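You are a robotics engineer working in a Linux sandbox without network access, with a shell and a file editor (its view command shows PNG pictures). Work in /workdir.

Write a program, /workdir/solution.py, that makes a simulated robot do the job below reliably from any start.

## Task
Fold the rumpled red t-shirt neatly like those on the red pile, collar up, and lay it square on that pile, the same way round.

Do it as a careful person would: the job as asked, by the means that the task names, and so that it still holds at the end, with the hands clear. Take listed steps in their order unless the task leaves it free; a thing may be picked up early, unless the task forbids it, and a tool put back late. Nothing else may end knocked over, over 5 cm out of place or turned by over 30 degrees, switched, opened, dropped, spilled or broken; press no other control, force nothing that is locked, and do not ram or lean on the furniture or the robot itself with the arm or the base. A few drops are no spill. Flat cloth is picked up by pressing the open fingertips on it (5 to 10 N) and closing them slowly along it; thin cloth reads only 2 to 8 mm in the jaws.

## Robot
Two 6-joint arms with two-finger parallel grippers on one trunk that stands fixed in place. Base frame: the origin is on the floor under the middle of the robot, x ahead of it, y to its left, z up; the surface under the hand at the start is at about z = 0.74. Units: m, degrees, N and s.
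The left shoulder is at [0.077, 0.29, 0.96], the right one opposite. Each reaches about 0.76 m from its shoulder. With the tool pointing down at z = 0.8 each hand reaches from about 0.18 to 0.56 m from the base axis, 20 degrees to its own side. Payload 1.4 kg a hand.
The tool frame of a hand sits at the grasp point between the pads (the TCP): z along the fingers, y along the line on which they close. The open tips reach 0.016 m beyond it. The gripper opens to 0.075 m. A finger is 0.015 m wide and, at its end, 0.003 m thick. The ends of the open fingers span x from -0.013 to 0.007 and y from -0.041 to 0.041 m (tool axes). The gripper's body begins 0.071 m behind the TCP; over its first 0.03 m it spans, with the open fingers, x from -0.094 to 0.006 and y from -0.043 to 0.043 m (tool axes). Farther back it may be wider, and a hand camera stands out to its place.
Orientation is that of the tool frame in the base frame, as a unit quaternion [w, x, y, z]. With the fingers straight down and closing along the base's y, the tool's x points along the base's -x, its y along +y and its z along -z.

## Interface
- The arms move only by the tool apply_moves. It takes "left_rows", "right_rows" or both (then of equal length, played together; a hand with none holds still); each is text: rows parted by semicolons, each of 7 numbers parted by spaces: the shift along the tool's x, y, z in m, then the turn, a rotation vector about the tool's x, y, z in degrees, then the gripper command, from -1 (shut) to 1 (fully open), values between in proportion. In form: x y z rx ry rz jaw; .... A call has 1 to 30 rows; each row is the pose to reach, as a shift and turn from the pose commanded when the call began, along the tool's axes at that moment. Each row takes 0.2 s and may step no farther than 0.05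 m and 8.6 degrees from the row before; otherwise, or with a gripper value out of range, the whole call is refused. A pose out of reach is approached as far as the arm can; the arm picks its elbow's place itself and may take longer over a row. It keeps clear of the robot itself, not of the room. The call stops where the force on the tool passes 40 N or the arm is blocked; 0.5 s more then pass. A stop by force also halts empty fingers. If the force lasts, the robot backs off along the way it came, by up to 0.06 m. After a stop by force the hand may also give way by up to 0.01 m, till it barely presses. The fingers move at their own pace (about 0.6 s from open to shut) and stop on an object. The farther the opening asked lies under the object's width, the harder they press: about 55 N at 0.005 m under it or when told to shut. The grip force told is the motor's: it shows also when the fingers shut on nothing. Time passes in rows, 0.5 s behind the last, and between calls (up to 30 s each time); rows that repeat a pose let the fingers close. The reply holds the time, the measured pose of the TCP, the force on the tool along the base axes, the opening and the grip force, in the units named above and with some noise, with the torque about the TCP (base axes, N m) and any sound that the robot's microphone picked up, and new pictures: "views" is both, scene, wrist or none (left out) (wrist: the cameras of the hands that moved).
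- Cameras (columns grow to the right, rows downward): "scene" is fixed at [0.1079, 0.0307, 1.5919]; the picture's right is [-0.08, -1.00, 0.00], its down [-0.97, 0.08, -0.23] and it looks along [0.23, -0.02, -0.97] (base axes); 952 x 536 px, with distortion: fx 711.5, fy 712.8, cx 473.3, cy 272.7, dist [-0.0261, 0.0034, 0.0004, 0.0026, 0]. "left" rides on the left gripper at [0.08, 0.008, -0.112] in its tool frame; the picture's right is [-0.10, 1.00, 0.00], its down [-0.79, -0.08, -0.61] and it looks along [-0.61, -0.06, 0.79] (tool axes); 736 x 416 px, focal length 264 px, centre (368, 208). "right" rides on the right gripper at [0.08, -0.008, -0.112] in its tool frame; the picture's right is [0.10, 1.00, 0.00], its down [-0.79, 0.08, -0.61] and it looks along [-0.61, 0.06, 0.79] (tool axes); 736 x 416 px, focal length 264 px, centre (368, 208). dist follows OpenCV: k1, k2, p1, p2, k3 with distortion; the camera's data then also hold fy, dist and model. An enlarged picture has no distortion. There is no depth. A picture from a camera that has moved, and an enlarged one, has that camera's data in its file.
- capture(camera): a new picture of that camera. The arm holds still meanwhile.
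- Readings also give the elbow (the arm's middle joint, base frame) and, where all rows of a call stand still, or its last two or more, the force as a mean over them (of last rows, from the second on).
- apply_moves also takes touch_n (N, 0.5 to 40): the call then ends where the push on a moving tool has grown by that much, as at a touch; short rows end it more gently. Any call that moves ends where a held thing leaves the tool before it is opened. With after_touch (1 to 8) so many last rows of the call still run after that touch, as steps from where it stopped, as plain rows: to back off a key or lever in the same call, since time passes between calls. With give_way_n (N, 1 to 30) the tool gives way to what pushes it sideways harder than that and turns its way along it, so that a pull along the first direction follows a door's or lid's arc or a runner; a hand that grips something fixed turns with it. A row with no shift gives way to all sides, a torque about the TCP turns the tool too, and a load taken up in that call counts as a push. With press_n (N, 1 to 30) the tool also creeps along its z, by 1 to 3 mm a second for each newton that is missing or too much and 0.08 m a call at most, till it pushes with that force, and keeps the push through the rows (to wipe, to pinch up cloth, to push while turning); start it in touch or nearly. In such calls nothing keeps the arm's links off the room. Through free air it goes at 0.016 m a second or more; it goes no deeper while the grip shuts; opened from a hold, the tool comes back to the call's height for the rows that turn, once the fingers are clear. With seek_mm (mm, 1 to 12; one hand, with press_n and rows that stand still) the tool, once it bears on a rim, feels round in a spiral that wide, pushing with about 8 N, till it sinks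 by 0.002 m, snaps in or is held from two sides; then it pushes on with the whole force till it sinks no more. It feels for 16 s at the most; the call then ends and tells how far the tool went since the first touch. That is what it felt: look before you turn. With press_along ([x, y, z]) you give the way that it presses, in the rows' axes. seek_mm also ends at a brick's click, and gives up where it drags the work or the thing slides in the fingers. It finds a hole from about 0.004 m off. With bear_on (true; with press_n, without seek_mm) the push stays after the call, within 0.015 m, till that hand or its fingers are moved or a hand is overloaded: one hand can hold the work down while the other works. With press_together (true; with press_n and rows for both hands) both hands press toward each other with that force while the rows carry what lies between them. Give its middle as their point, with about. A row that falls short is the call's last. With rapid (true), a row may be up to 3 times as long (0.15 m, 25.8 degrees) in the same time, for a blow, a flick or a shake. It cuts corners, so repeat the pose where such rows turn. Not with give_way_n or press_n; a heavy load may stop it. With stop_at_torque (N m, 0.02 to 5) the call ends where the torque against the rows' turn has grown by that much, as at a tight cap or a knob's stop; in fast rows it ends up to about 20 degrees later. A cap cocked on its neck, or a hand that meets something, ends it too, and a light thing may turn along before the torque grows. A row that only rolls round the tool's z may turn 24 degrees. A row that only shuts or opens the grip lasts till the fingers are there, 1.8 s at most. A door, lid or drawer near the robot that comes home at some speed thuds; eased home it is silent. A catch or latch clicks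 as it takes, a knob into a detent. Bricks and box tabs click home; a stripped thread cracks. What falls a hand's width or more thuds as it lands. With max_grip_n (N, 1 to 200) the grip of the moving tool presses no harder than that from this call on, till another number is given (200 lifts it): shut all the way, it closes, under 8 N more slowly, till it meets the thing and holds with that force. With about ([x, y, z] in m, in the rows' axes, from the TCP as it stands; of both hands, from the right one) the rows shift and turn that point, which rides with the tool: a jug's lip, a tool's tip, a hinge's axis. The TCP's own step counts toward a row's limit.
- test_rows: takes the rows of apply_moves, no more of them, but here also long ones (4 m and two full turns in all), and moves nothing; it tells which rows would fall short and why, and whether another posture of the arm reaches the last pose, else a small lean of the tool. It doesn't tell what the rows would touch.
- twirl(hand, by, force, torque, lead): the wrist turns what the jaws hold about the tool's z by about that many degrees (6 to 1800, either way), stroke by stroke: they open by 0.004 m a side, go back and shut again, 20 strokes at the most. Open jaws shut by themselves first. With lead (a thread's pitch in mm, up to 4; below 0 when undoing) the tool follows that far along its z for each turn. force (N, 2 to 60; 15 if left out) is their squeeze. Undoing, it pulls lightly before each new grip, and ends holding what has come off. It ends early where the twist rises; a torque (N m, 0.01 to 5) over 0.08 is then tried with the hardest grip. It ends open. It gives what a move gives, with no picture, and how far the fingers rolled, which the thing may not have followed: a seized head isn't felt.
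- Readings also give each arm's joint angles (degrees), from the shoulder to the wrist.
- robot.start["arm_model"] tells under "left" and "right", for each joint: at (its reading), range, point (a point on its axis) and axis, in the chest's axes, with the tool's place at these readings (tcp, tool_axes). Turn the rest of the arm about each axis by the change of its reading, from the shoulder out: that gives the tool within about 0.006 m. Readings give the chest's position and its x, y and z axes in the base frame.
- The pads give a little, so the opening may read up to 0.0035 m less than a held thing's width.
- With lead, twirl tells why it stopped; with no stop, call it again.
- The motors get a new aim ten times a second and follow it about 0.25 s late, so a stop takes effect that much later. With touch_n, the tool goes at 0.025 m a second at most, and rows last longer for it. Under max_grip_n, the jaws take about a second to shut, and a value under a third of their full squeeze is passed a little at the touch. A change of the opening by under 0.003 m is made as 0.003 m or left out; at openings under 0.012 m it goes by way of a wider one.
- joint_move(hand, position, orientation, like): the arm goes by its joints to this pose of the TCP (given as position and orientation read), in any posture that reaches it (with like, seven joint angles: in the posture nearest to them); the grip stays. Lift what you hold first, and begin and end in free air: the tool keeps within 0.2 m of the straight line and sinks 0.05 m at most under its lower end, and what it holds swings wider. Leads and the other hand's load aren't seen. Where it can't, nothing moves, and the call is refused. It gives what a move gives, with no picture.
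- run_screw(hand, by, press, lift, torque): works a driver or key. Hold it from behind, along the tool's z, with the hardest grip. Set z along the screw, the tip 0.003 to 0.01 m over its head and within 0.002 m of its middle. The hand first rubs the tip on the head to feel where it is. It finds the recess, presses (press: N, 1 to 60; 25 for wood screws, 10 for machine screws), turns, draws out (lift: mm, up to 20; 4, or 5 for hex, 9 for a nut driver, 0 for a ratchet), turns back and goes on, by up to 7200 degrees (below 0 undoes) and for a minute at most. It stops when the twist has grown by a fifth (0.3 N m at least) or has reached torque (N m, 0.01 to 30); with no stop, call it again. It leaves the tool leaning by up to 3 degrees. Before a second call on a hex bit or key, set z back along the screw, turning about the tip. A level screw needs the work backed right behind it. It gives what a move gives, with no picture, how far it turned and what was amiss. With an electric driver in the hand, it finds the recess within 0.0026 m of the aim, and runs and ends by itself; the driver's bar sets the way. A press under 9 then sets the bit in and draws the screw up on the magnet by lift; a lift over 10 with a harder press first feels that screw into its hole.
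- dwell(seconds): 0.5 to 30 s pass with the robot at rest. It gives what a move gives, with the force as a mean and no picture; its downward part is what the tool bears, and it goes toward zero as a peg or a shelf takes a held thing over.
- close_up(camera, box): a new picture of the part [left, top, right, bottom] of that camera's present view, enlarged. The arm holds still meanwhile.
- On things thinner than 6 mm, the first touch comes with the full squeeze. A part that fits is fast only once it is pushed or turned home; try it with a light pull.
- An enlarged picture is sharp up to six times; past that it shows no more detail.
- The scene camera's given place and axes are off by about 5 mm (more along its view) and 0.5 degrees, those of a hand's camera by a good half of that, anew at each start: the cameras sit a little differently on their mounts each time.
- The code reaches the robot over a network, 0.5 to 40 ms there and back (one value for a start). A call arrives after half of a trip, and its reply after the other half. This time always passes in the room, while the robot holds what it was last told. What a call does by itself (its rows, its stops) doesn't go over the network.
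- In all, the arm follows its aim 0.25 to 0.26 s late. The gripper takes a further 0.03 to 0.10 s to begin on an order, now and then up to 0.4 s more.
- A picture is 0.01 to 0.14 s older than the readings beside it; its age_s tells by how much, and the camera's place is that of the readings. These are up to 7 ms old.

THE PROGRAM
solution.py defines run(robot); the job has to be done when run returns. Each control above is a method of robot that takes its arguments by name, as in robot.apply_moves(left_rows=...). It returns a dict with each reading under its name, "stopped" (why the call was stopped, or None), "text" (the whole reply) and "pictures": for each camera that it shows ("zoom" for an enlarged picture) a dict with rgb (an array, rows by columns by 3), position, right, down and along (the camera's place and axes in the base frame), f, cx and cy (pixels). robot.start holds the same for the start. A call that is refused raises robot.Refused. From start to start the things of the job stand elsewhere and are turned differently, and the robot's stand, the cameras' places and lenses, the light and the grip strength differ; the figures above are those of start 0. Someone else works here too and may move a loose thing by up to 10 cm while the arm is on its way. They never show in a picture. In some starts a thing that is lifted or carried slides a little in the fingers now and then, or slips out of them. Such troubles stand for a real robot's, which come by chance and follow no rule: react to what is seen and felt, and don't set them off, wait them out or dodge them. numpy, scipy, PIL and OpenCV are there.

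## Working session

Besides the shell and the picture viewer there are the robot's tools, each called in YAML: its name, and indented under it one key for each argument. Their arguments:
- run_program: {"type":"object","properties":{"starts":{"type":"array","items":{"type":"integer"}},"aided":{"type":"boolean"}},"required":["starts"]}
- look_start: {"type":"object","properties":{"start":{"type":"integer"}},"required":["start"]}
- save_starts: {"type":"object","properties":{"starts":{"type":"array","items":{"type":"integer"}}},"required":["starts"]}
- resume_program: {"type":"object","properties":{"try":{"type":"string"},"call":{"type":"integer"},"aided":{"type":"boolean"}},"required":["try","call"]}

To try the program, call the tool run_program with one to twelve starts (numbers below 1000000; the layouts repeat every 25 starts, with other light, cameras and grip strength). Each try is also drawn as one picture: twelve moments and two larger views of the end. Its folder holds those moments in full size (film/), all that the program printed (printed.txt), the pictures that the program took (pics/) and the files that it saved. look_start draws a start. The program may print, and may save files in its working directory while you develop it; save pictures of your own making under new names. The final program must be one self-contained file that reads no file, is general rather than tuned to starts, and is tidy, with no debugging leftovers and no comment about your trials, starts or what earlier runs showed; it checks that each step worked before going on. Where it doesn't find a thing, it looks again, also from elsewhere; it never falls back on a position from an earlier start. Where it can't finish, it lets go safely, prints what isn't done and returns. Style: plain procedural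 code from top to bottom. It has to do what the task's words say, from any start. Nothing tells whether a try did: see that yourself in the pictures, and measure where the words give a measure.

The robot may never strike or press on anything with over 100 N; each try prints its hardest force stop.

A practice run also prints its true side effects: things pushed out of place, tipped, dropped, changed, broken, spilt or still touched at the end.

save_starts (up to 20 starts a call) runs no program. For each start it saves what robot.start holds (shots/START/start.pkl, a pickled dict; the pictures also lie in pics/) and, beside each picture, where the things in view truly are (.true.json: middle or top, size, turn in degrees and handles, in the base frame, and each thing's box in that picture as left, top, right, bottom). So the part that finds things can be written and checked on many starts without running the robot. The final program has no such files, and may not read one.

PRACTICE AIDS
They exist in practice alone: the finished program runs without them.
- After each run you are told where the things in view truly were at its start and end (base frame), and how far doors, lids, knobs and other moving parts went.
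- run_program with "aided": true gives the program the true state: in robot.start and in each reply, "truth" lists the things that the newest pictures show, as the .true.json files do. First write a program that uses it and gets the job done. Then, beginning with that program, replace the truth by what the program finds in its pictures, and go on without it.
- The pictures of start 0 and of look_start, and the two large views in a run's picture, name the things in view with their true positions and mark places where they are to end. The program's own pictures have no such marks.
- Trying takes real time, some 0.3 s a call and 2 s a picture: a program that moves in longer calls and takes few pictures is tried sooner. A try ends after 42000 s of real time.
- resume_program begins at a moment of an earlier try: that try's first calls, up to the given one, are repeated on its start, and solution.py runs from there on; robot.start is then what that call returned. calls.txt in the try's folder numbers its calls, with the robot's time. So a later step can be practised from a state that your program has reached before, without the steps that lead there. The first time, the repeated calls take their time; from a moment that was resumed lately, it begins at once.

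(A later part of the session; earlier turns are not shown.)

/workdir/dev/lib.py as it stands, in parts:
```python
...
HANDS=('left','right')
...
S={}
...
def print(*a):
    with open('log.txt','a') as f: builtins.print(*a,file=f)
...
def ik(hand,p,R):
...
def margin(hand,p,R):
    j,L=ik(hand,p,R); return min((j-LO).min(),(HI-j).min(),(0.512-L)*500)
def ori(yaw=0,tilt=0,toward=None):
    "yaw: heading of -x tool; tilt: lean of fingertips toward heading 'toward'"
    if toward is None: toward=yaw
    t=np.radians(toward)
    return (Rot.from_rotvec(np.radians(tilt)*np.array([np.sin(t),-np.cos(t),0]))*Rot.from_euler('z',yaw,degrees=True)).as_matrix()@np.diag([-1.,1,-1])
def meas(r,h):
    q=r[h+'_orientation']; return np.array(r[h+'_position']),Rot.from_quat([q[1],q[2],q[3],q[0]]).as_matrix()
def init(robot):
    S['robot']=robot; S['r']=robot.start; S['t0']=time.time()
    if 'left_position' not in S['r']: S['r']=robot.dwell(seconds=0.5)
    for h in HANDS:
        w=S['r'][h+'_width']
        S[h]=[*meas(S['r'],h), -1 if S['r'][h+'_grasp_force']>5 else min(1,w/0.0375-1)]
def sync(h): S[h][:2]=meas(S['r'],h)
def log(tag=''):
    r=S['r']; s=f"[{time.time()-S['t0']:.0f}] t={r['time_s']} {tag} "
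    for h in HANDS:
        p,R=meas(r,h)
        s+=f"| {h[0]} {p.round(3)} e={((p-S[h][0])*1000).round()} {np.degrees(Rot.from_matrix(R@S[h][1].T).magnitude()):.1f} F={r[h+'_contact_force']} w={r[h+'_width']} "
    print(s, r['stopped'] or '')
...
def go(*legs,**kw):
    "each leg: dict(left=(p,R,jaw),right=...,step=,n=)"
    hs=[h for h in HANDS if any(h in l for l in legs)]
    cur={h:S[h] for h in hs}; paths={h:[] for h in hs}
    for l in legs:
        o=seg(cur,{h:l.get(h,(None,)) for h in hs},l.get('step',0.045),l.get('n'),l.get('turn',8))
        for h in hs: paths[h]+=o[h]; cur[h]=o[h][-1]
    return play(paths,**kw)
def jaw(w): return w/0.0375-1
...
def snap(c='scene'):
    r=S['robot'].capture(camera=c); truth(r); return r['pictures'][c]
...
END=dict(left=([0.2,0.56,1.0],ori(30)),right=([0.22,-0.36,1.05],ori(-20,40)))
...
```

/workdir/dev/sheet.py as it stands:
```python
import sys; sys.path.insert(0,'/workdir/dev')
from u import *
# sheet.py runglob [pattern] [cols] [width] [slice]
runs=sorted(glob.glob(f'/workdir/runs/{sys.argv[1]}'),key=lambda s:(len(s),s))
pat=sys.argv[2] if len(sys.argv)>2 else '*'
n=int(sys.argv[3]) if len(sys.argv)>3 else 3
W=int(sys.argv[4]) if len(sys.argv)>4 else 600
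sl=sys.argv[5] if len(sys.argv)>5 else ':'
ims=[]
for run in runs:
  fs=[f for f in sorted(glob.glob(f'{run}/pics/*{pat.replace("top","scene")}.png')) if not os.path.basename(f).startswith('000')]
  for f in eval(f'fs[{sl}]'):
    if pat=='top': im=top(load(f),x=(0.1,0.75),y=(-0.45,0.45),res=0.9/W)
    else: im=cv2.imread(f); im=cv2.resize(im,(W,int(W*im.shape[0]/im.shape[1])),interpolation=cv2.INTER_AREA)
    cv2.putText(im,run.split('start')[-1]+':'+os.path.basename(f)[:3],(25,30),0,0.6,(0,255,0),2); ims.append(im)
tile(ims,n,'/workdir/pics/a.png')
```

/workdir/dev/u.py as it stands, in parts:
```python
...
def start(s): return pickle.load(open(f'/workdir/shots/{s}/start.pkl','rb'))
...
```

View /workdir/pics/a.png

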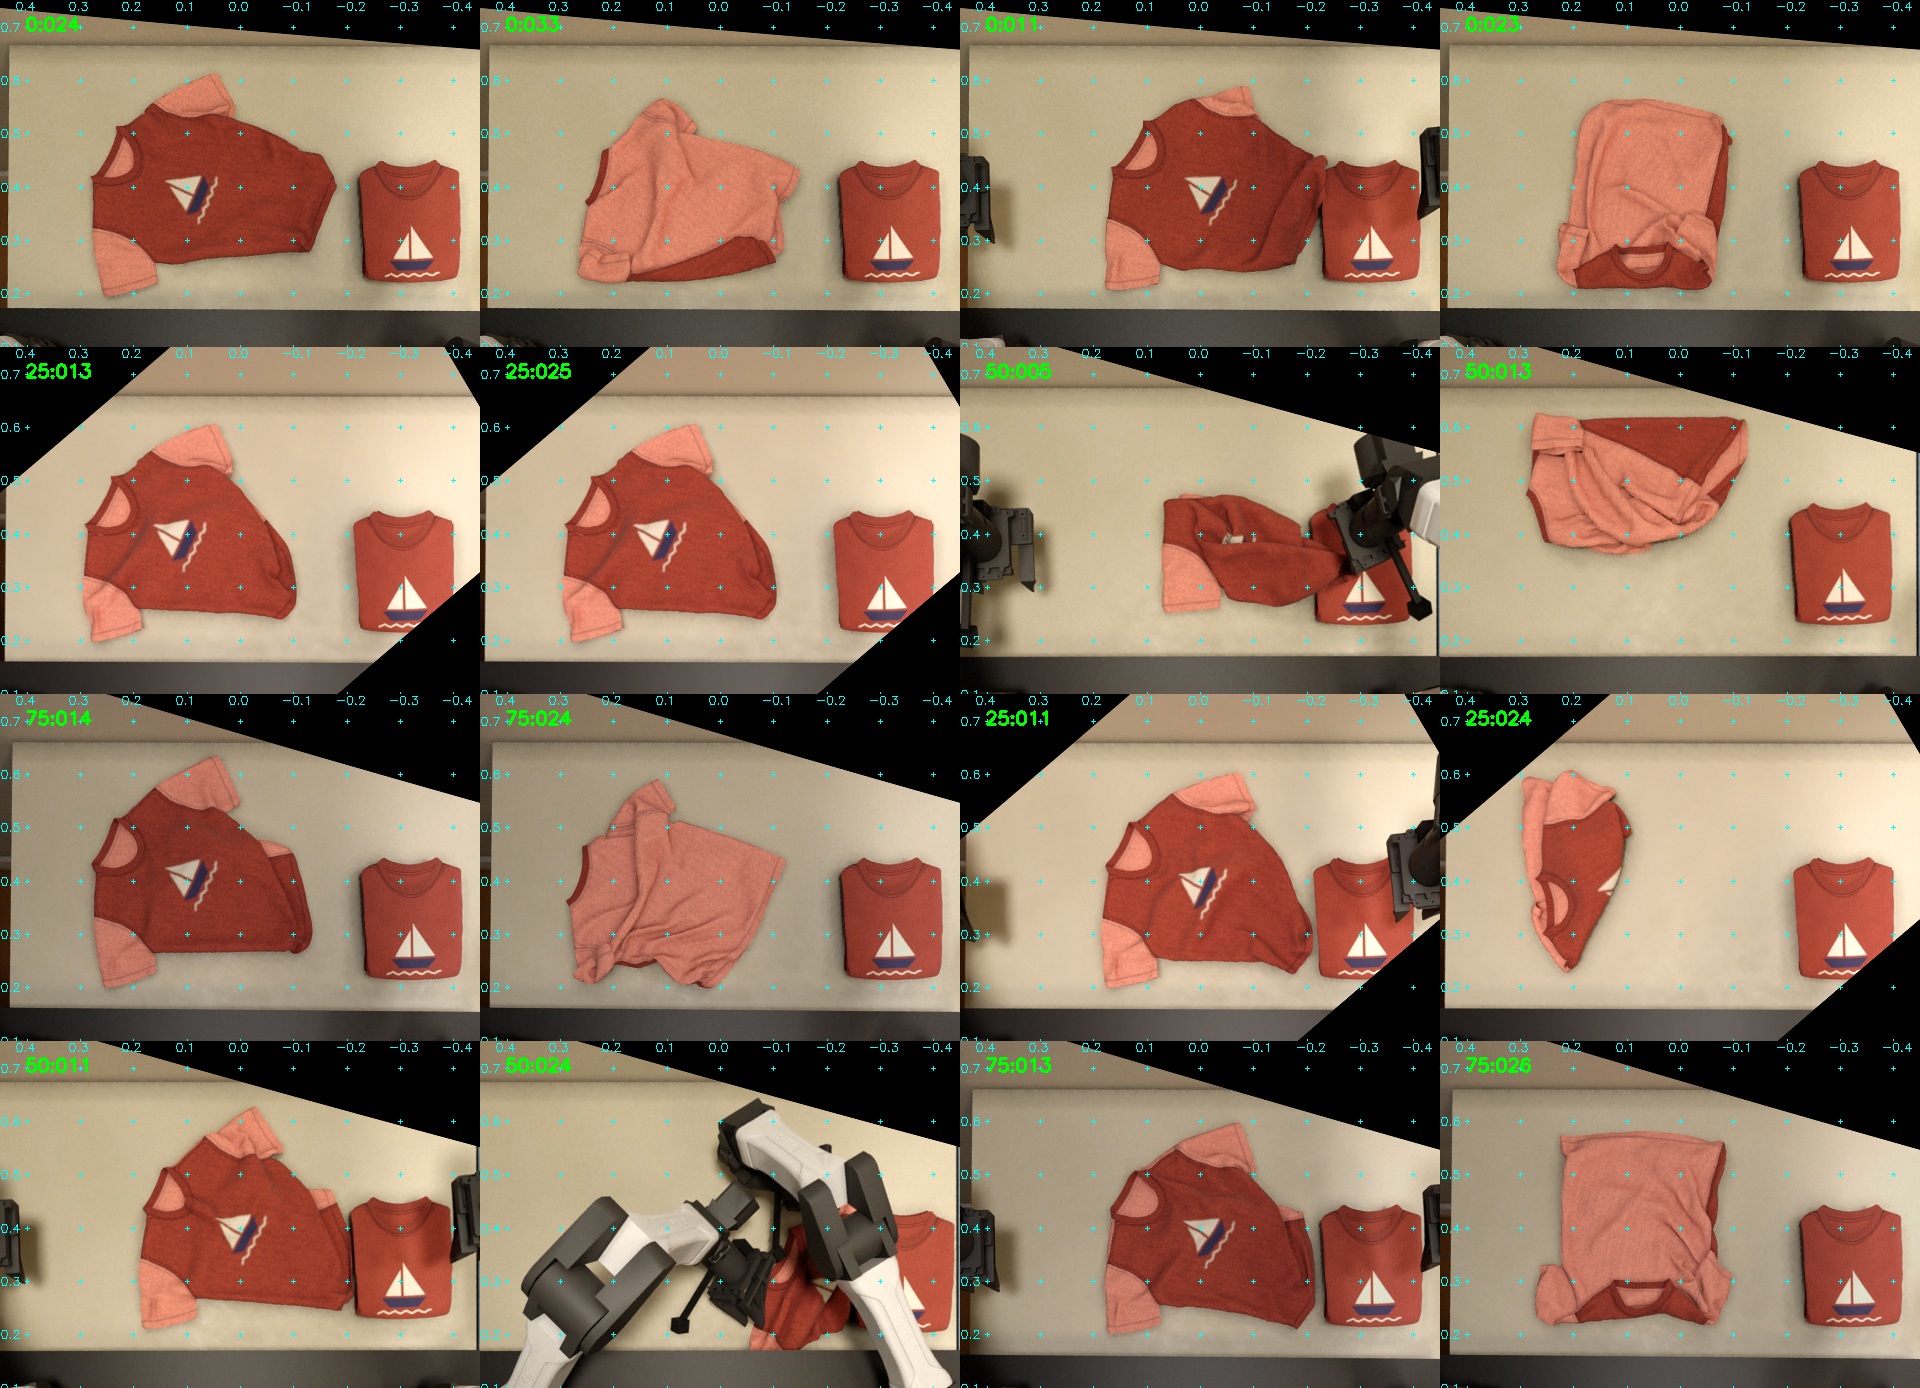

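```bash
cd /workdir; cut -c1-250 runs/011_start50/log.txt | tail -14; ls runs/011_start50/pics runs/011_start50/film
```

```text
   truth {'own_corners': [[0.344, -0.121, 0.742], [0.418, -0.14, 0.742], [0.606, -0.03, 0.743], [0.214, 0.2, 0.759]], 'neck': [0.466, 0.179, 0.742], 'lies_open': 0.71, 'top_z': 0.781}
[421] t=21.7  | l [0.24  0.188 0.781] e=[ 0. -2.  1.] 0.8 F=[0.6, -1.2, -0.1] w=0.0026 | r [ 0.583 -0.02   0.762] e=[4. 3. 6.] 1.2 F=[-2.6, -1.4, 6.6] w=0.0297  
[440] t=22.9  | l [0.24  0.188 0.781] e=[ 0. -2.  1.] 0.8 F=[1.9, -1.4, -1.7] w=0.0026 | r [ 0.584 -0.018  0.762] e=[5. 5. 6.] 1.8 F=[-5.5, -2.9, 4.2] w=0.002  
[545] t=29.4  | l [0.304 0.327 0.825] e=[-2. -3. -0.] 0.7 F=[4.2, 0.2, -1.5] w=0.0026 | r [ 0.308 -0.088  0.823] e=[ 1.  2. -2.] 0.6 F=[0.3, 0.6, 1.8] w=0.002  
[566] t=30.4  | l [0.239 0.327 0.774] e=[-1. -3. -1.] 0.7 F=[3.1, -0.2, -2.7] w=0.0026 | r [ 0.242 -0.087  0.773] e=[ 2.  3. -2.] 0.7 F=[2.1, 0.9, 0.1] w=0.002  
[596] t=33.1  | l [0.199 0.558 1.001] e=[-1. -2.  1.] 0.2 F=[-2.0, -4.2, -3.8] w=0.0396 | r [ 0.222 -0.362  1.05 ] e=[ 2. -2.  0.] 0.3 F=[-0.3, 0.8, -2.9] w=0.0403  
   truth {'own_corners': [[0.542, 0.241, 0.742], [0.53, -0.034, 0.742], [0.271, -0.106, 0.751], [0.22, 0.339, 0.742]], 'neck': [0.341, 0.121, 0.748], 'lies_open': 0.71, 'top_z': 0.77}
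[622] t=37.0  | l [0.516 0.222 0.758] e=[ 2. -1.  2.] 0.2 F=[-8.4, 1.8, 3.6] w=0.0307 | r [ 0.504 -0.012  0.761] e=[-0.  2.  5.] 0.5 F=[9.2, 3.5, 7.3] w=0.0304  
[650] t=38.5  | l [0.515 0.222 0.757] e=[ 1. -1.  5.] 0.2 F=[-8.0, 2.5, 7.1] w=0.0277 | r [ 0.504 -0.011  0.761] e=[0. 3. 7.] 0.4 F=[-4.5, -4.4, 9.1] w=0.0277  
[682] t=39.6  | l [0.514 0.222 0.757] e=[-1. -2.  5.] 0.3 F=[-6.6, 1.3, 7.0] w=0.002 | r [ 0.506 -0.01   0.761] e=[2. 3. 5.] 0.9 F=[0.1, 0.9, 8.1] w=0.003  
[806] t=46.4  | l [0.528 0.211 0.847] e=[ 1. -0.  0.] 0.1 F=[9.7, -2.3, -1.4] w=0.002 | r [ 0.527 -0.012  0.845] e=[ 1. -1. -1.] 0.5 F=[6.0, 4.2, 0.6] w=0.003  
[830] t=47.6  | l [0.569 0.21  0.801] e=[-41.  -2.  31.] 6.3 F=[6.5, -2.3, 0.0] w=0.002 | r [ 0.574 -0.011  0.799] e=[-36.   0.  29.] 5.8 F=[6.0, 2.9, -0.1] w=0.003  stopped in row 3 (left hand): the force on the tool passed its limit at 40 N (the re
      ['the left forearm leant on something, up to 22 N', 'stops so far: 1, the hardest at 40 N', 'stopped in row 3 (left hand): the force on the tool passed its limit at 40 N (the readings are from after the stop); the commanded pose is now the meas
   truth {'own_corners': [[0.593, 0.208, 0.787], [0.602, -0.022, 0.772], [0.335, -0.076, 0.741], [0.321, 0.232, 0.741]], 'neck': [0.221, 0.074, 0.742], 'lies_open': 0.81, 'top_z': 0.799}
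runs/011_start50/film:
00_0s.png
01_6s.png
02_6s.png
03_16s.png
04_18s.png
05_29s.png
06_29s.png
07_33s.png
08_38s.png
09_46s.png
10_48s.png
11_48s.png

runs/011_start50/pics:
000_left.json
000_left.png
000_right.json
000_right.png
000_scene.json
000_scene.png
005_scene.json
005_scene.png
011_scene.json
011_scene.png
018_scene.json
018_scene.png
026_scene.json
026_scene.png
```

View /workdir/runs/011_start50/film.png

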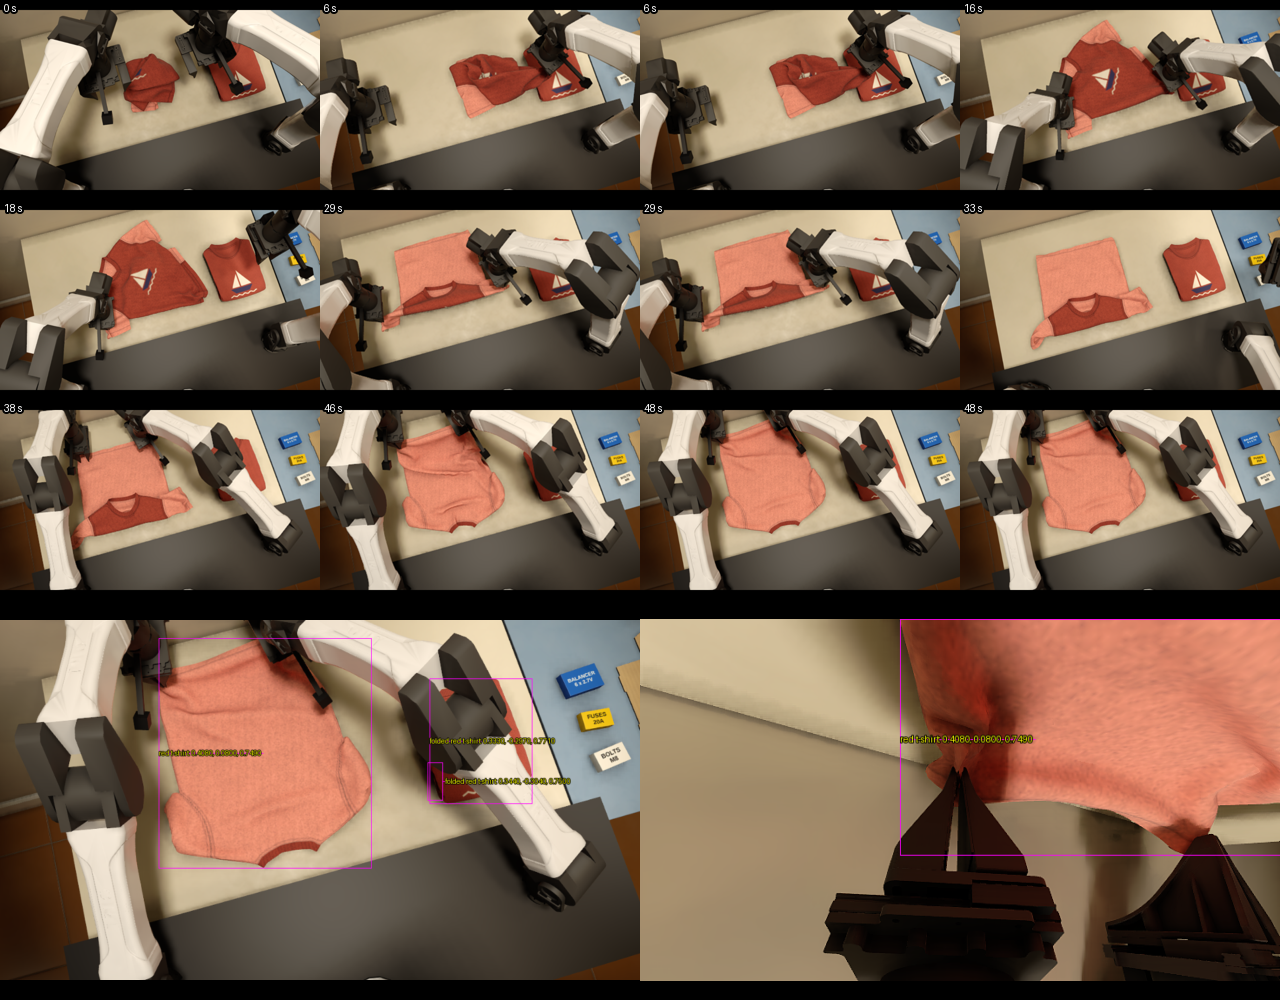

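```bash
cd /workdir; cat > solution.py <<'E'
import sys; sys.path.insert(0,'/workdir/dev')
from lib import *
from lib import print
def run(robot):
    init(robot)
    xy=np.array([0.335,0.12]); R=ori(90,0); w=0.05
    go(dict(left=([0.31,0.36,0.9],ori(-80,10),1),right=([*xy,0.88],R,jaw(w))),dict(left=([0.31,0.27,0.80],),right=([*xy,0.80],)))
    snap('left'); snap('right')
    go(dict(right=([*xy,0.775],)),dict(right=([*xy,0.759],)))
    snap('left')
    z=meas(S['r'],'right')[0][2]
    for dz in (0.008,0.006,0.004,0.002):
        go(dict(right=([*xy,z+0.02],None,jaw(w)),n=3),dict(right=([*xy,z+dz],),n=2),dict(right=([*(xy+[0,0.002]),z+dz],None,-1),n=5))
        snap('left')
        if S['r']['right_width']>0.0006: break
    go(dict(right=([xy[0]-0.02,xy[1],0.82],),n=3)); snap('left')
    go(dict(right=([0.26,xy[1],0.85],ori(90,15,180))),dict(right=([0.2,xy[1],0.82],ori(90,40,180)))); snap('left'); snap()
E
```

```text
(no output)
```

resume_program:
  try: "011_start50"
  call: 15
  aided: true

```text
start 50: the program ran to its end; ended at 37 s after 2 calls; force stops 0; side effects: none; picture: runs/012_start50/film.png
truly, at the start (base frame, m): red t-shirt middle [0.372, 0.009, 0.762], its own corners (two of the hem, then the upper outer ends) [[0.334, -0.031, 0.743], [0.374, 0.016, 0.742], [0.426, -0.036, 0.741], [0.289, 0.1, 0.741]], the middle of its top edge [0.402, 0.059, 0.742], 22% lying open; folded red t-shirt middle [0.333, -0.297, 0.771], turned -89.0 degrees; folded red t-shirt middle [0.344, -0.304, 0.75], turned -91.0 degrees
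truly, at the end (base frame, m): red t-shirt middle [0.341, 0.112, 0.747], its own corners (two of the hem, then the upper outer ends) [[0.542, 0.241, 0.742], [0.53, -0.034, 0.742], [0.271, -0.106, 0.751], [0.22, 0.339, 0.742]], the middle of its top edge [0.341, 0.121, 0.748], 71% lying open; folded red t-shirt middle [0.333, -0.297, 0.771], turned -89.0 degrees; folded red t-shirt middle [0.344, -0.304, 0.75], turned -91.0 degrees
truly, parts that move: flat card box inner wall turns from 90 (shut) to 0 (open) degrees: -0 at the start, -0 to -0 on the way, -0 at the end; flat card box wall top turns from 90 (shut) to 0 (open) degrees: -0 at the start, -0 to -0 on the way, -0 at the end; flat card box front wall turns from 90 (shut) to 0 (open) degrees: -0 at the start, -0 to -0 on the way, -0 at the end; flat card box left front ear turns from 90 (shut) to 0 (open) degrees: -0 at the start, -0 to -0 on the way, -0 at the end
```

```bash
cd /workdir; d=$(ls -t runs | head -1); echo $d; cut -c1-250 runs/$d/log.txt; python3 dev/sheet.py $d '*' 3 640 :
```

```text
012_start50
   !! reach right [0.335 0.12  0.88 ] (array([ 59.34594737,  72.84754499,  13.76      ,  93.39245501,
        90.        , -30.65405263]), np.float64(0.5435459987938333))
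   !! reach right [0.335 0.12  0.8  ] (array([ 59.34594737,  81.21108288,  13.76      ,  85.02891712,
        90.        , -30.65405263]), np.float64(0.5255418658915632))
[8] t=36.7  | l [0.311 0.362 0.901] e=[  1.  92. 101.] 0.3 F=[0.9, 0.2, 1.6] w=0.0726 | r [0.326 0.102 0.892] e=[ -9. -18.  92.] 7.3 F=[-4.0, -7.5, -2.4] w=0.0492  
      ['right hand out of reach, approached as far as the arm can: row 15 (row 15: joint 4 at its end (1 is at the shoulder); short by 0.029 m and 6.0 degrees)']
   truth {'own_corners': [[0.542, 0.241, 0.742], [0.53, -0.034, 0.742], [0.271, -0.106, 0.751], [0.22, 0.339, 0.742]], 'neck': [0.341, 0.121, 0.748], 'lies_open': 0.71, 'top_z': 0.77}
```

View /workdir/pics/a.png

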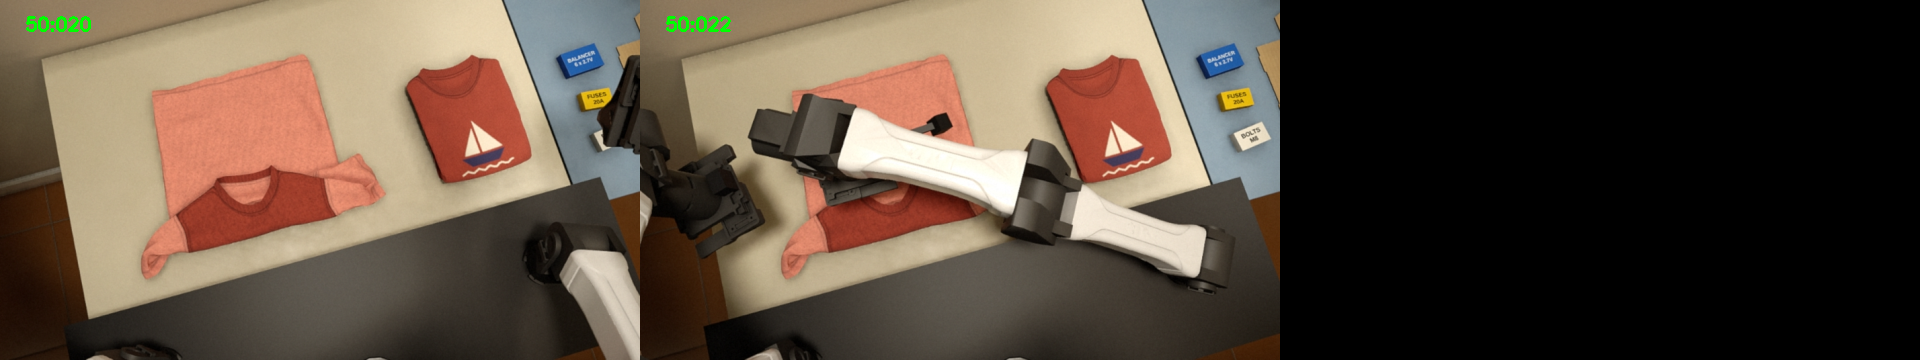

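```bash
cd /workdir; cat > solution.py <<'E'
import sys; sys.path.insert(0,'/workdir/dev')
from lib import *
from lib import print
def run(robot):
    init(robot)
    xy=np.array([0.335,0.12]); R=ori(-90,0); w=0.05
    go(dict(right=([0.33,-0.15,0.9],ori(80,10),1),left=([0.33,0.3,0.95],ori(-30),jaw(w))),dict(right=([0.32,-0.03,0.80],),left=([*xy,0.82],R)))
    snap('left'); snap('right')
    go(dict(left=([*xy,0.775],)),dict(left=([*xy,0.757],)))
    snap('right')
    z=meas(S['r'],'left')[0][2]
    for dz in (0.008,0.006,0.004,0.002):
        go(dict(left=([*xy,z+0.02],None,jaw(w)),n=3),dict(left=([*xy,z+dz],),n=2),dict(left=([*(xy+[0,0.002]),z+dz],None,-1),n=5))
        snap('right')
        if S['r']['left_width']>0.0006: break
    go(dict(left=([xy[0]-0.02,xy[1],0.82],),n=3)); snap('right')
    go(dict(left=([0.26,xy[1],0.85],ori(-90,15,180))),dict(left=([0.2,xy[1],0.82],ori(-90,40,180)))); snap('right'); snap()
E
cat > dev/dry.py <<'E'
import sys,os,json; sys.path.insert(0,'/workdir/dev'); sys.path.insert(0,'/workdir')
os.makedirs('/tmp/dry_start0',exist_ok=True); os.chdir('/tmp/dry_start0'); open('log.txt','w')
import lib, numpy as np
from lib import *
import builtins
class Robot:
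    def __init__(s):
        s.P={h:[np.array(END[h][0],float),END[h][1]] for h in HANDS}; s.t=0; s.start=s.rep()
    def rep(s):
        r=dict(time_s=round(s.t,1),stopped=None,text='',pictures=dict(left=0,right=0,scene=0,zoom=0),truth=[dict(name='red t-shirt',own_corners=[[0.542,0.241,0],[0.53,-0.034,0],[0.271,-0.106,0],[0.26,0.339,0]],neck=[0.341,0.121,0],centre=[0.38,0.11,0])])
        for h in HANDS:
            q=Rot.from_matrix(s.P[h][1]).as_quat()
            r.update({h+'_position':list(s.P[h][0]),h+'_orientation':[q[3],*q[:3]],h+'_width':0.003,h+'_grasp_force':0,h+'_contact_force':[0,0,9]})
        return r
    def apply_moves(s,**k):
        for h in HANDS:
            if h+'_rows' in k:
                p,R=s.P[h]; rows=[np.array(x.split(),float) for x in k[h+'_rows'].split(';')]
                for v in rows:
                    s.P[h]=[p+R@v[:3],R@Rot.from_rotvec(np.radians(v[3:6])).as_matrix()]
                    if margin(h,*s.P[h])<0: builtins.print('REACH',h,s.P[h][0].round(3),ik(h,*s.P[h])[0].round())
        s.t+=0.2*len(rows)+0.5; return s.rep()
    def capture(s,**k): return s.rep()
    close_up=capture
import solution; r=Robot(); solution.run(r); builtins.print('dry time',r.t)
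E
python3 dev/dry.py
```

```text
dry time 10.900000000000002
```

resume_program:
  try: "011_start50"
  call: 15
  aided: true

```text
start 50: the program ran to its end; ended at 38 s after 2 calls; force stops 0; side effects: none; picture: runs/013_start50/film.png
truly, at the start (base frame, m): red t-shirt middle [0.372, 0.009, 0.762], its own corners (two of the hem, then the upper outer ends) [[0.334, -0.031, 0.743], [0.374, 0.016, 0.742], [0.426, -0.036, 0.741], [0.289, 0.1, 0.741]], the middle of its top edge [0.402, 0.059, 0.742], 22% lying open; folded red t-shirt middle [0.333, -0.297, 0.771], turned -89.0 degrees; folded red t-shirt middle [0.344, -0.304, 0.75], turned -91.0 degrees
truly, at the end (base frame, m): red t-shirt middle [0.341, 0.112, 0.747], its own corners (two of the hem, then the upper outer ends) [[0.542, 0.241, 0.742], [0.53, -0.034, 0.742], [0.271, -0.106, 0.751], [0.22, 0.339, 0.742]], the middle of its top edge [0.341, 0.121, 0.748], 71% lying open; folded red t-shirt middle [0.333, -0.297, 0.771], turned -89.0 degrees; folded red t-shirt middle [0.344, -0.304, 0.75], turned -91.0 degrees
truly, parts that move: flat card box inner wall turns from 90 (shut) to 0 (open) degrees: -0 at the start, -0 to -0 on the way, -0 at the end
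```

```bash
cd /workdir; d=$(ls -t runs | head -1); echo $d; grep -v truth runs/$d/log.txt | cut -c1-100; python3 dev/sheet.py $d '*' 3 640 1:
```

```text
013_start50
[11] t=37.7  | l [0.335 0.151 0.842] e=[-0. 31. 23.] 10.2 F=[-3.4, 1.9, 0.5] w=0.0488 | r [ 0.317 -0
      ['left hand out of reach, approached as far as the arm can: row 20 (row 20: the arm would meet
```

View /workdir/pics/a.png

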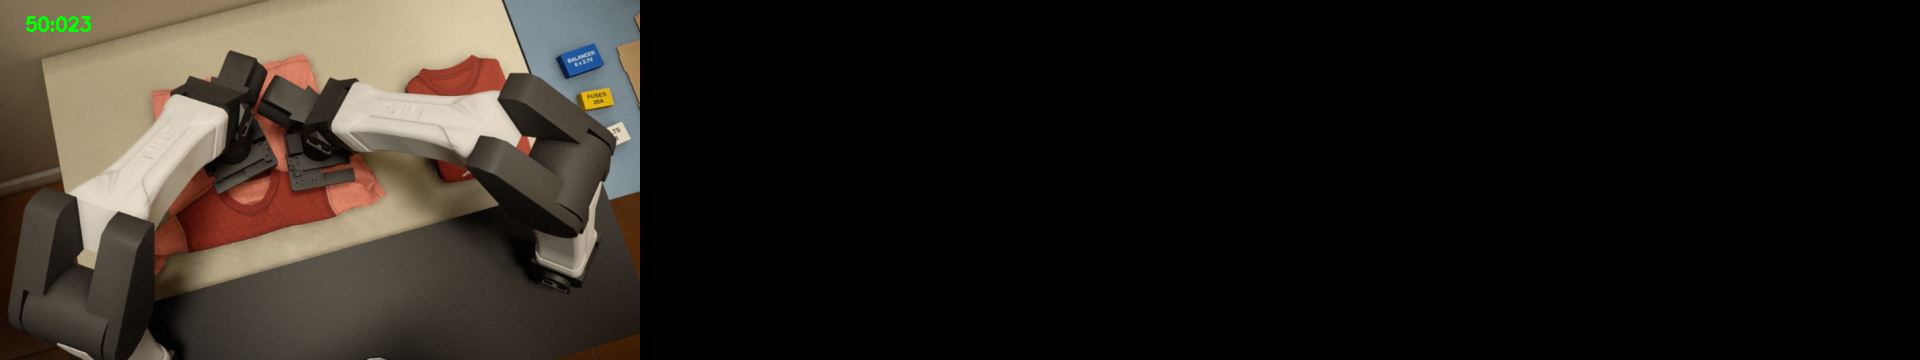

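```bash
cd /workdir; sed -i 's/ori(80,10)/ori(80,30)/; s/\[0.32,-0.03,0.80\]/[0.32,-0.04,0.80]/' solution.py; python3 dev/dry.py
```

```text
dry time 10.900000000000002
```

resume_program:
  try: "011_start50"
  call: 15
  aided: true

```text
start 50: the program ran to its end; ended at 55 s after 13 calls; force stops 0; side effects: tee is still touched; picture: runs/014_start50/film.png
truly, at the start (base frame, m): red t-shirt middle [0.372, 0.009, 0.762], its own corners (two of the hem, then the upper outer ends) [[0.334, -0.031, 0.743], [0.374, 0.016, 0.742], [0.426, -0.036, 0.741], [0.289, 0.1, 0.741]], the middle of its top edge [0.402, 0.059, 0.742], 22% lying open; folded red t-shirt middle [0.333, -0.297, 0.771], turned -89.0 degrees; folded red t-shirt middle [0.344, -0.304, 0.75], turned -91.0 degrees
truly, at the end (base frame, m): red t-shirt middle [0.341, 0.113, 0.748], its own corners (two of the hem, then the upper outer ends) [[0.542, 0.241, 0.742], [0.53, -0.034, 0.742], [0.272, -0.103, 0.752], [0.22, 0.339, 0.743]], the middle of its top edge [0.321, 0.122, 0.798], 72% lying open; folded red t-shirt middle [0.333, -0.297, 0.771], turned -89.0 degrees; folded red t-shirt middle [0.344, -0.304, 0.75], turned -91.0 degrees
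truly, parts that move: flat card box inner wall turns from 90 (shut) to 0 (open) degrees: -0 at the start, -0 to -0 on the way, -0 at the end
```

```bash
cd /workdir; d=$(ls -t runs | head -1); echo $d; grep -v truth runs/$d/log.txt | cut -c1-100; python3 dev/sheet.py $d '*' 3 640 1:
```

```text
014_start50
[11] t=37.9  | l [0.335 0.122 0.82 ] e=[-0.  2.  0.] 0.4 F=[-2.6, 2.1, 1.8] w=0.0488 | r [ 0.316 -0.
[23] t=38.9  | l [0.337 0.121 0.759] e=[2. 1. 2.] 0.4 F=[-2.3, 1.2, 4.6] w=0.0488 | r [ 0.316 -0.036
[85] t=42.1  | l [0.336 0.124 0.768] e=[1. 2. 1.] 0.5 F=[1.6, -2.2, -0.5] w=0.0 | r [ 0.316 -0.036  
[158] t=46.0  | l [0.337 0.124 0.766] e=[2. 2. 1.] 0.2 F=[0.2, -1.3, 1.0] w=0.0003 | r [ 0.316 -0.03
[289] t=54.0  | l [0.337 0.124 0.762] e=[ 2.  2. -1.] 0.4 F=[1.5, -0.3, 0.6] w=0.002 | r [ 0.316 -0.
[308] t=55.2  | l [0.318 0.122 0.816] e=[ 3.  2. -4.] 0.3 F=[2.4, -1.5, -1.2] w=0.002 | r [ 0.316 -0
      ['left hand out of reach, approached as far as the arm can: row 3 (row 3: the arm would meet t
```

View /workdir/pics/a.png

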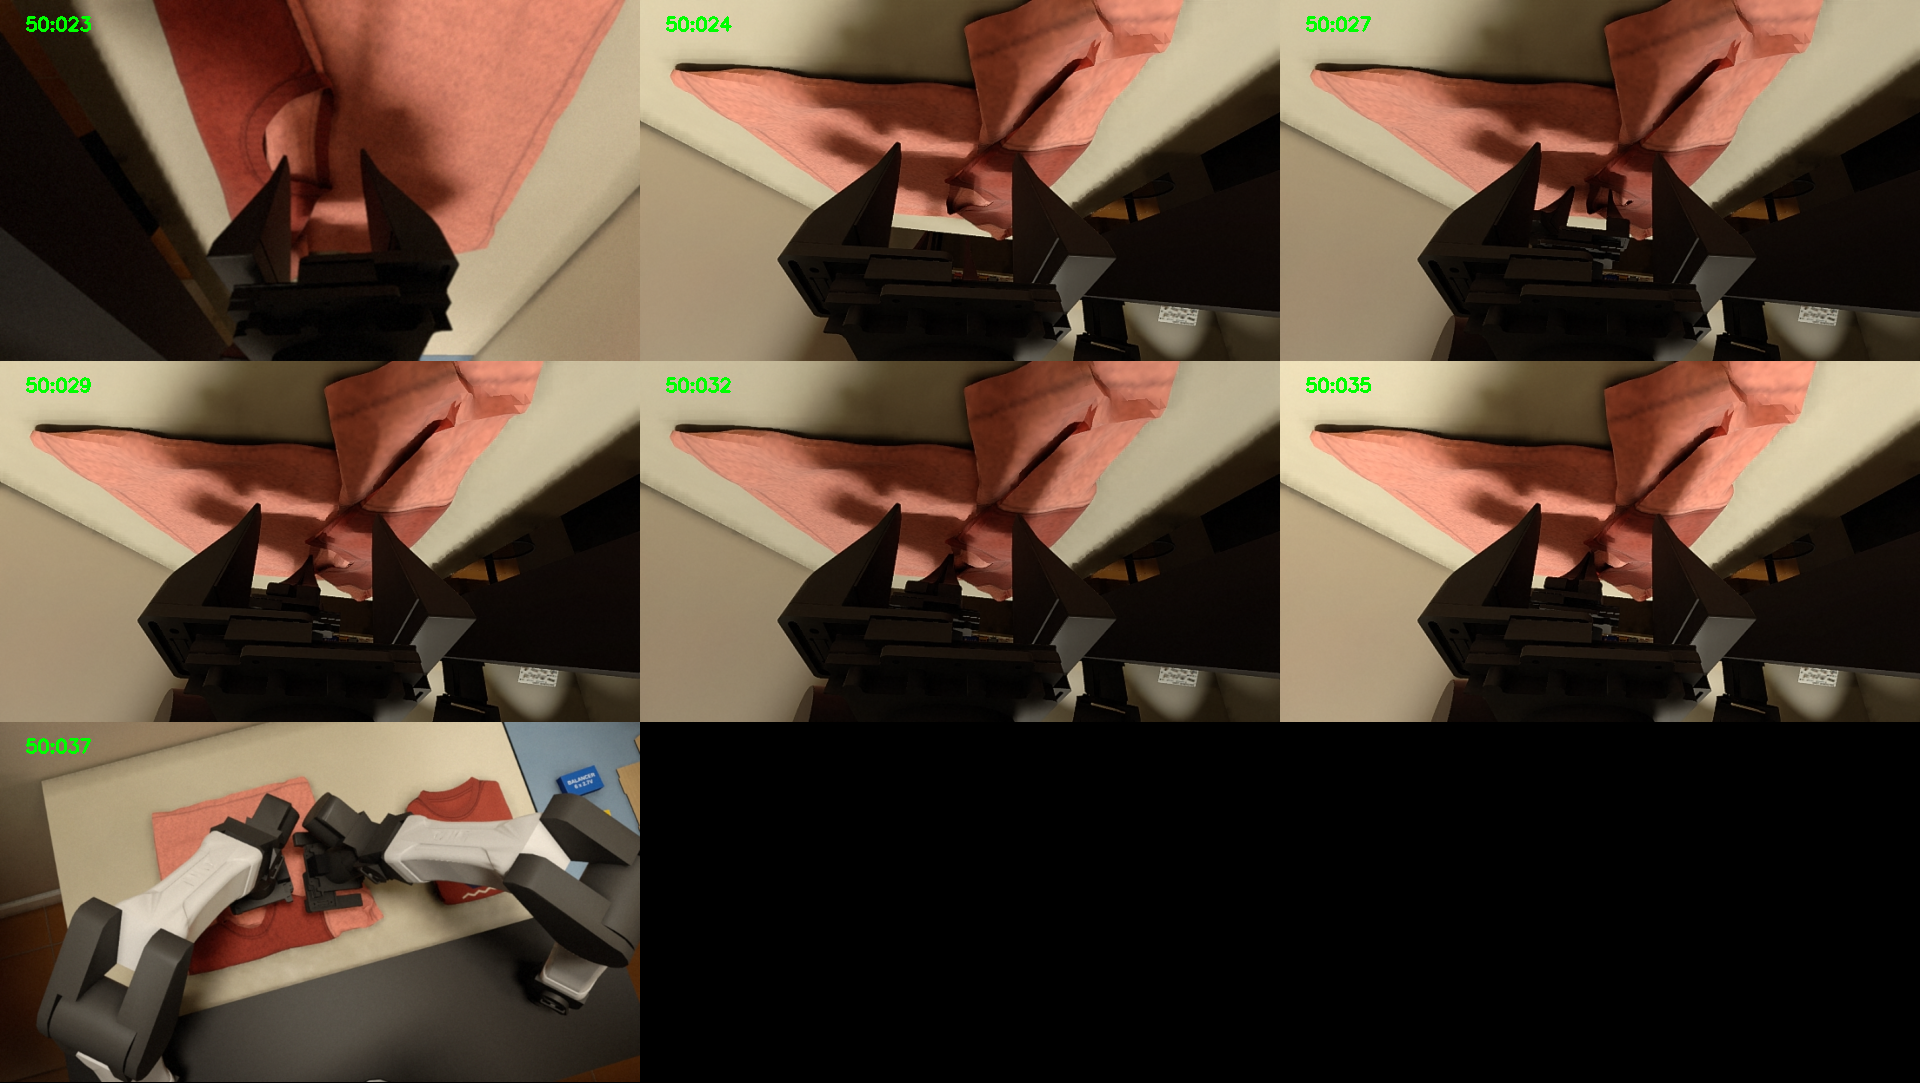

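```bash
cd /workdir; cat runs/014_start50/calls.txt; grep -v truth runs/014_start50/log.txt | tail -1; python3 - <<'E'
import sys; sys.path.insert(0,'dev')
from u import *
s=start(0); print(s.keys()); print(s['arm_model']['left'])
print(s['text'][:1500])
E
```

```text
1 2.8 s apply_moves
2 3.9 s apply_moves
3 6.1 s apply_moves
4 6.1 s capture
5 8.6 s apply_moves
6 9.7 s apply_moves
7 16.2 s apply_moves
8 18.2 s apply_moves
9 18.2 s capture
10 21.7 s apply_moves
11 22.9 s apply_moves
12 29.4 s apply_moves
13 30.4 s apply_moves
14 33.1 s apply_moves
15 33.1 s capture
16 37.9 s apply_moves
17 37.9 s capture
18 38.0 s capture
19 38.9 s apply_moves
20 39.0 s capture
21 42.1 s apply_moves
22 42.1 s capture
23 46.0 s apply_moves
24 46.0 s capture
25 54.0 s apply_moves
26 54.0 s capture
27 55.2 s apply_moves
28 55.2 s capture
      ['left hand out of reach, approached as far as the arm can: row 3 (row 3: the arm would meet the other arm; short by 0.004 m and 0.0 degrees)']
dict_keys(['stopped', 'text', 'time_s', 'left_position', 'left_orientation', 'left_contact_force', 'left_torque', 'left_width', 'left_grasp_force', 'left_joint angles', 'left_elbow', 'right_position', 'right_orientation', 'right_contact_force', 'right_torque', 'right_width', 'right_grasp_force', 'right_joint angles', 'right_elbow', 'chest position', 'chest axes', 'pictures', 'arm_model'])
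{'at': [29.59, 13.17, 0.0, 91.54, 75.12, 89.81, 29.43], 'range': [[-148.0, 173.0], [-88.0, 118.0], [0.0, 0.0], [2.0, 175.0], [-88.0, 88.0], [2.0, 178.0], [-118.0, 118.0]], 'point': [[0.06, 0.3, -0.0409], [0.0774, 0.2901, 0.0], [0.0774, 0.2901, 0.0], [0.1297, 0.2604, 0.2571], [0.349, 0.1359, 0.2528], [0.3836, 0.1163, 0.179], [0.3492, 0.1356, 0.1435]], 'axis': [[0.0, 0.0, -1.0], [0.4938, 0.8696, 0.0], [0.0, 0.0, 0.0], [0.4938, 0.8696, 0.0], [0.4938, 0.8696, 0.0], [0.8696, -0.4938, 0.0029], [-0.0009, 0.0044, 1.0]], 'slides': [False, False, False, False, False, False, False], 'tcp': [0.3054, 0.1352, 0.0125], 'tool_axes': [[-1.0, 0.0028, -0.0009], [0.0028, 1.0, -0.0044], [0.0009, -0.0044, -1.0]]}
time_s: 0.0
left_position: [0.3055, 0.1351, 0.9725]
left_orientation: [0.001, 0.002, 1.0, -0.003]
left_contact_force: [0.0, 0.9, 0.0]
left_torque: [-0.04, -0.02, 0.03]
left_width: 0.075
left_grasp_force: 0.1
left_joint angles: [29.6, 13.2, 0.0, 91.5, 75.1, 89.8, 29.4]
left_elbow: [0.1299, 0.2601, 1.217]
right_position: [0.3146, -0.1123, 0.9727]
right_orientation: [0.001, 0.001, 1.0, 0.003]
right_contact_force: [-0.5, -0.4, 0.1]
right_torque: [0.0, -0.01, 0.01]
right_width: 0.075
right_grasp_force: 0.0
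right_joint angles: [32.0, 17.5, 0.0, 86.0, 76.3, 89.7, 32.1]
right_elbow: [0.1441, -0.2469, 1.2118]
chest position: [-0.0001, -0.0001, 0.9602]
chest axes: [[1.0, 0.0, 0.0], [0.0, 1.0, 0.0], [0.0, 0.0, 1.0]]
```

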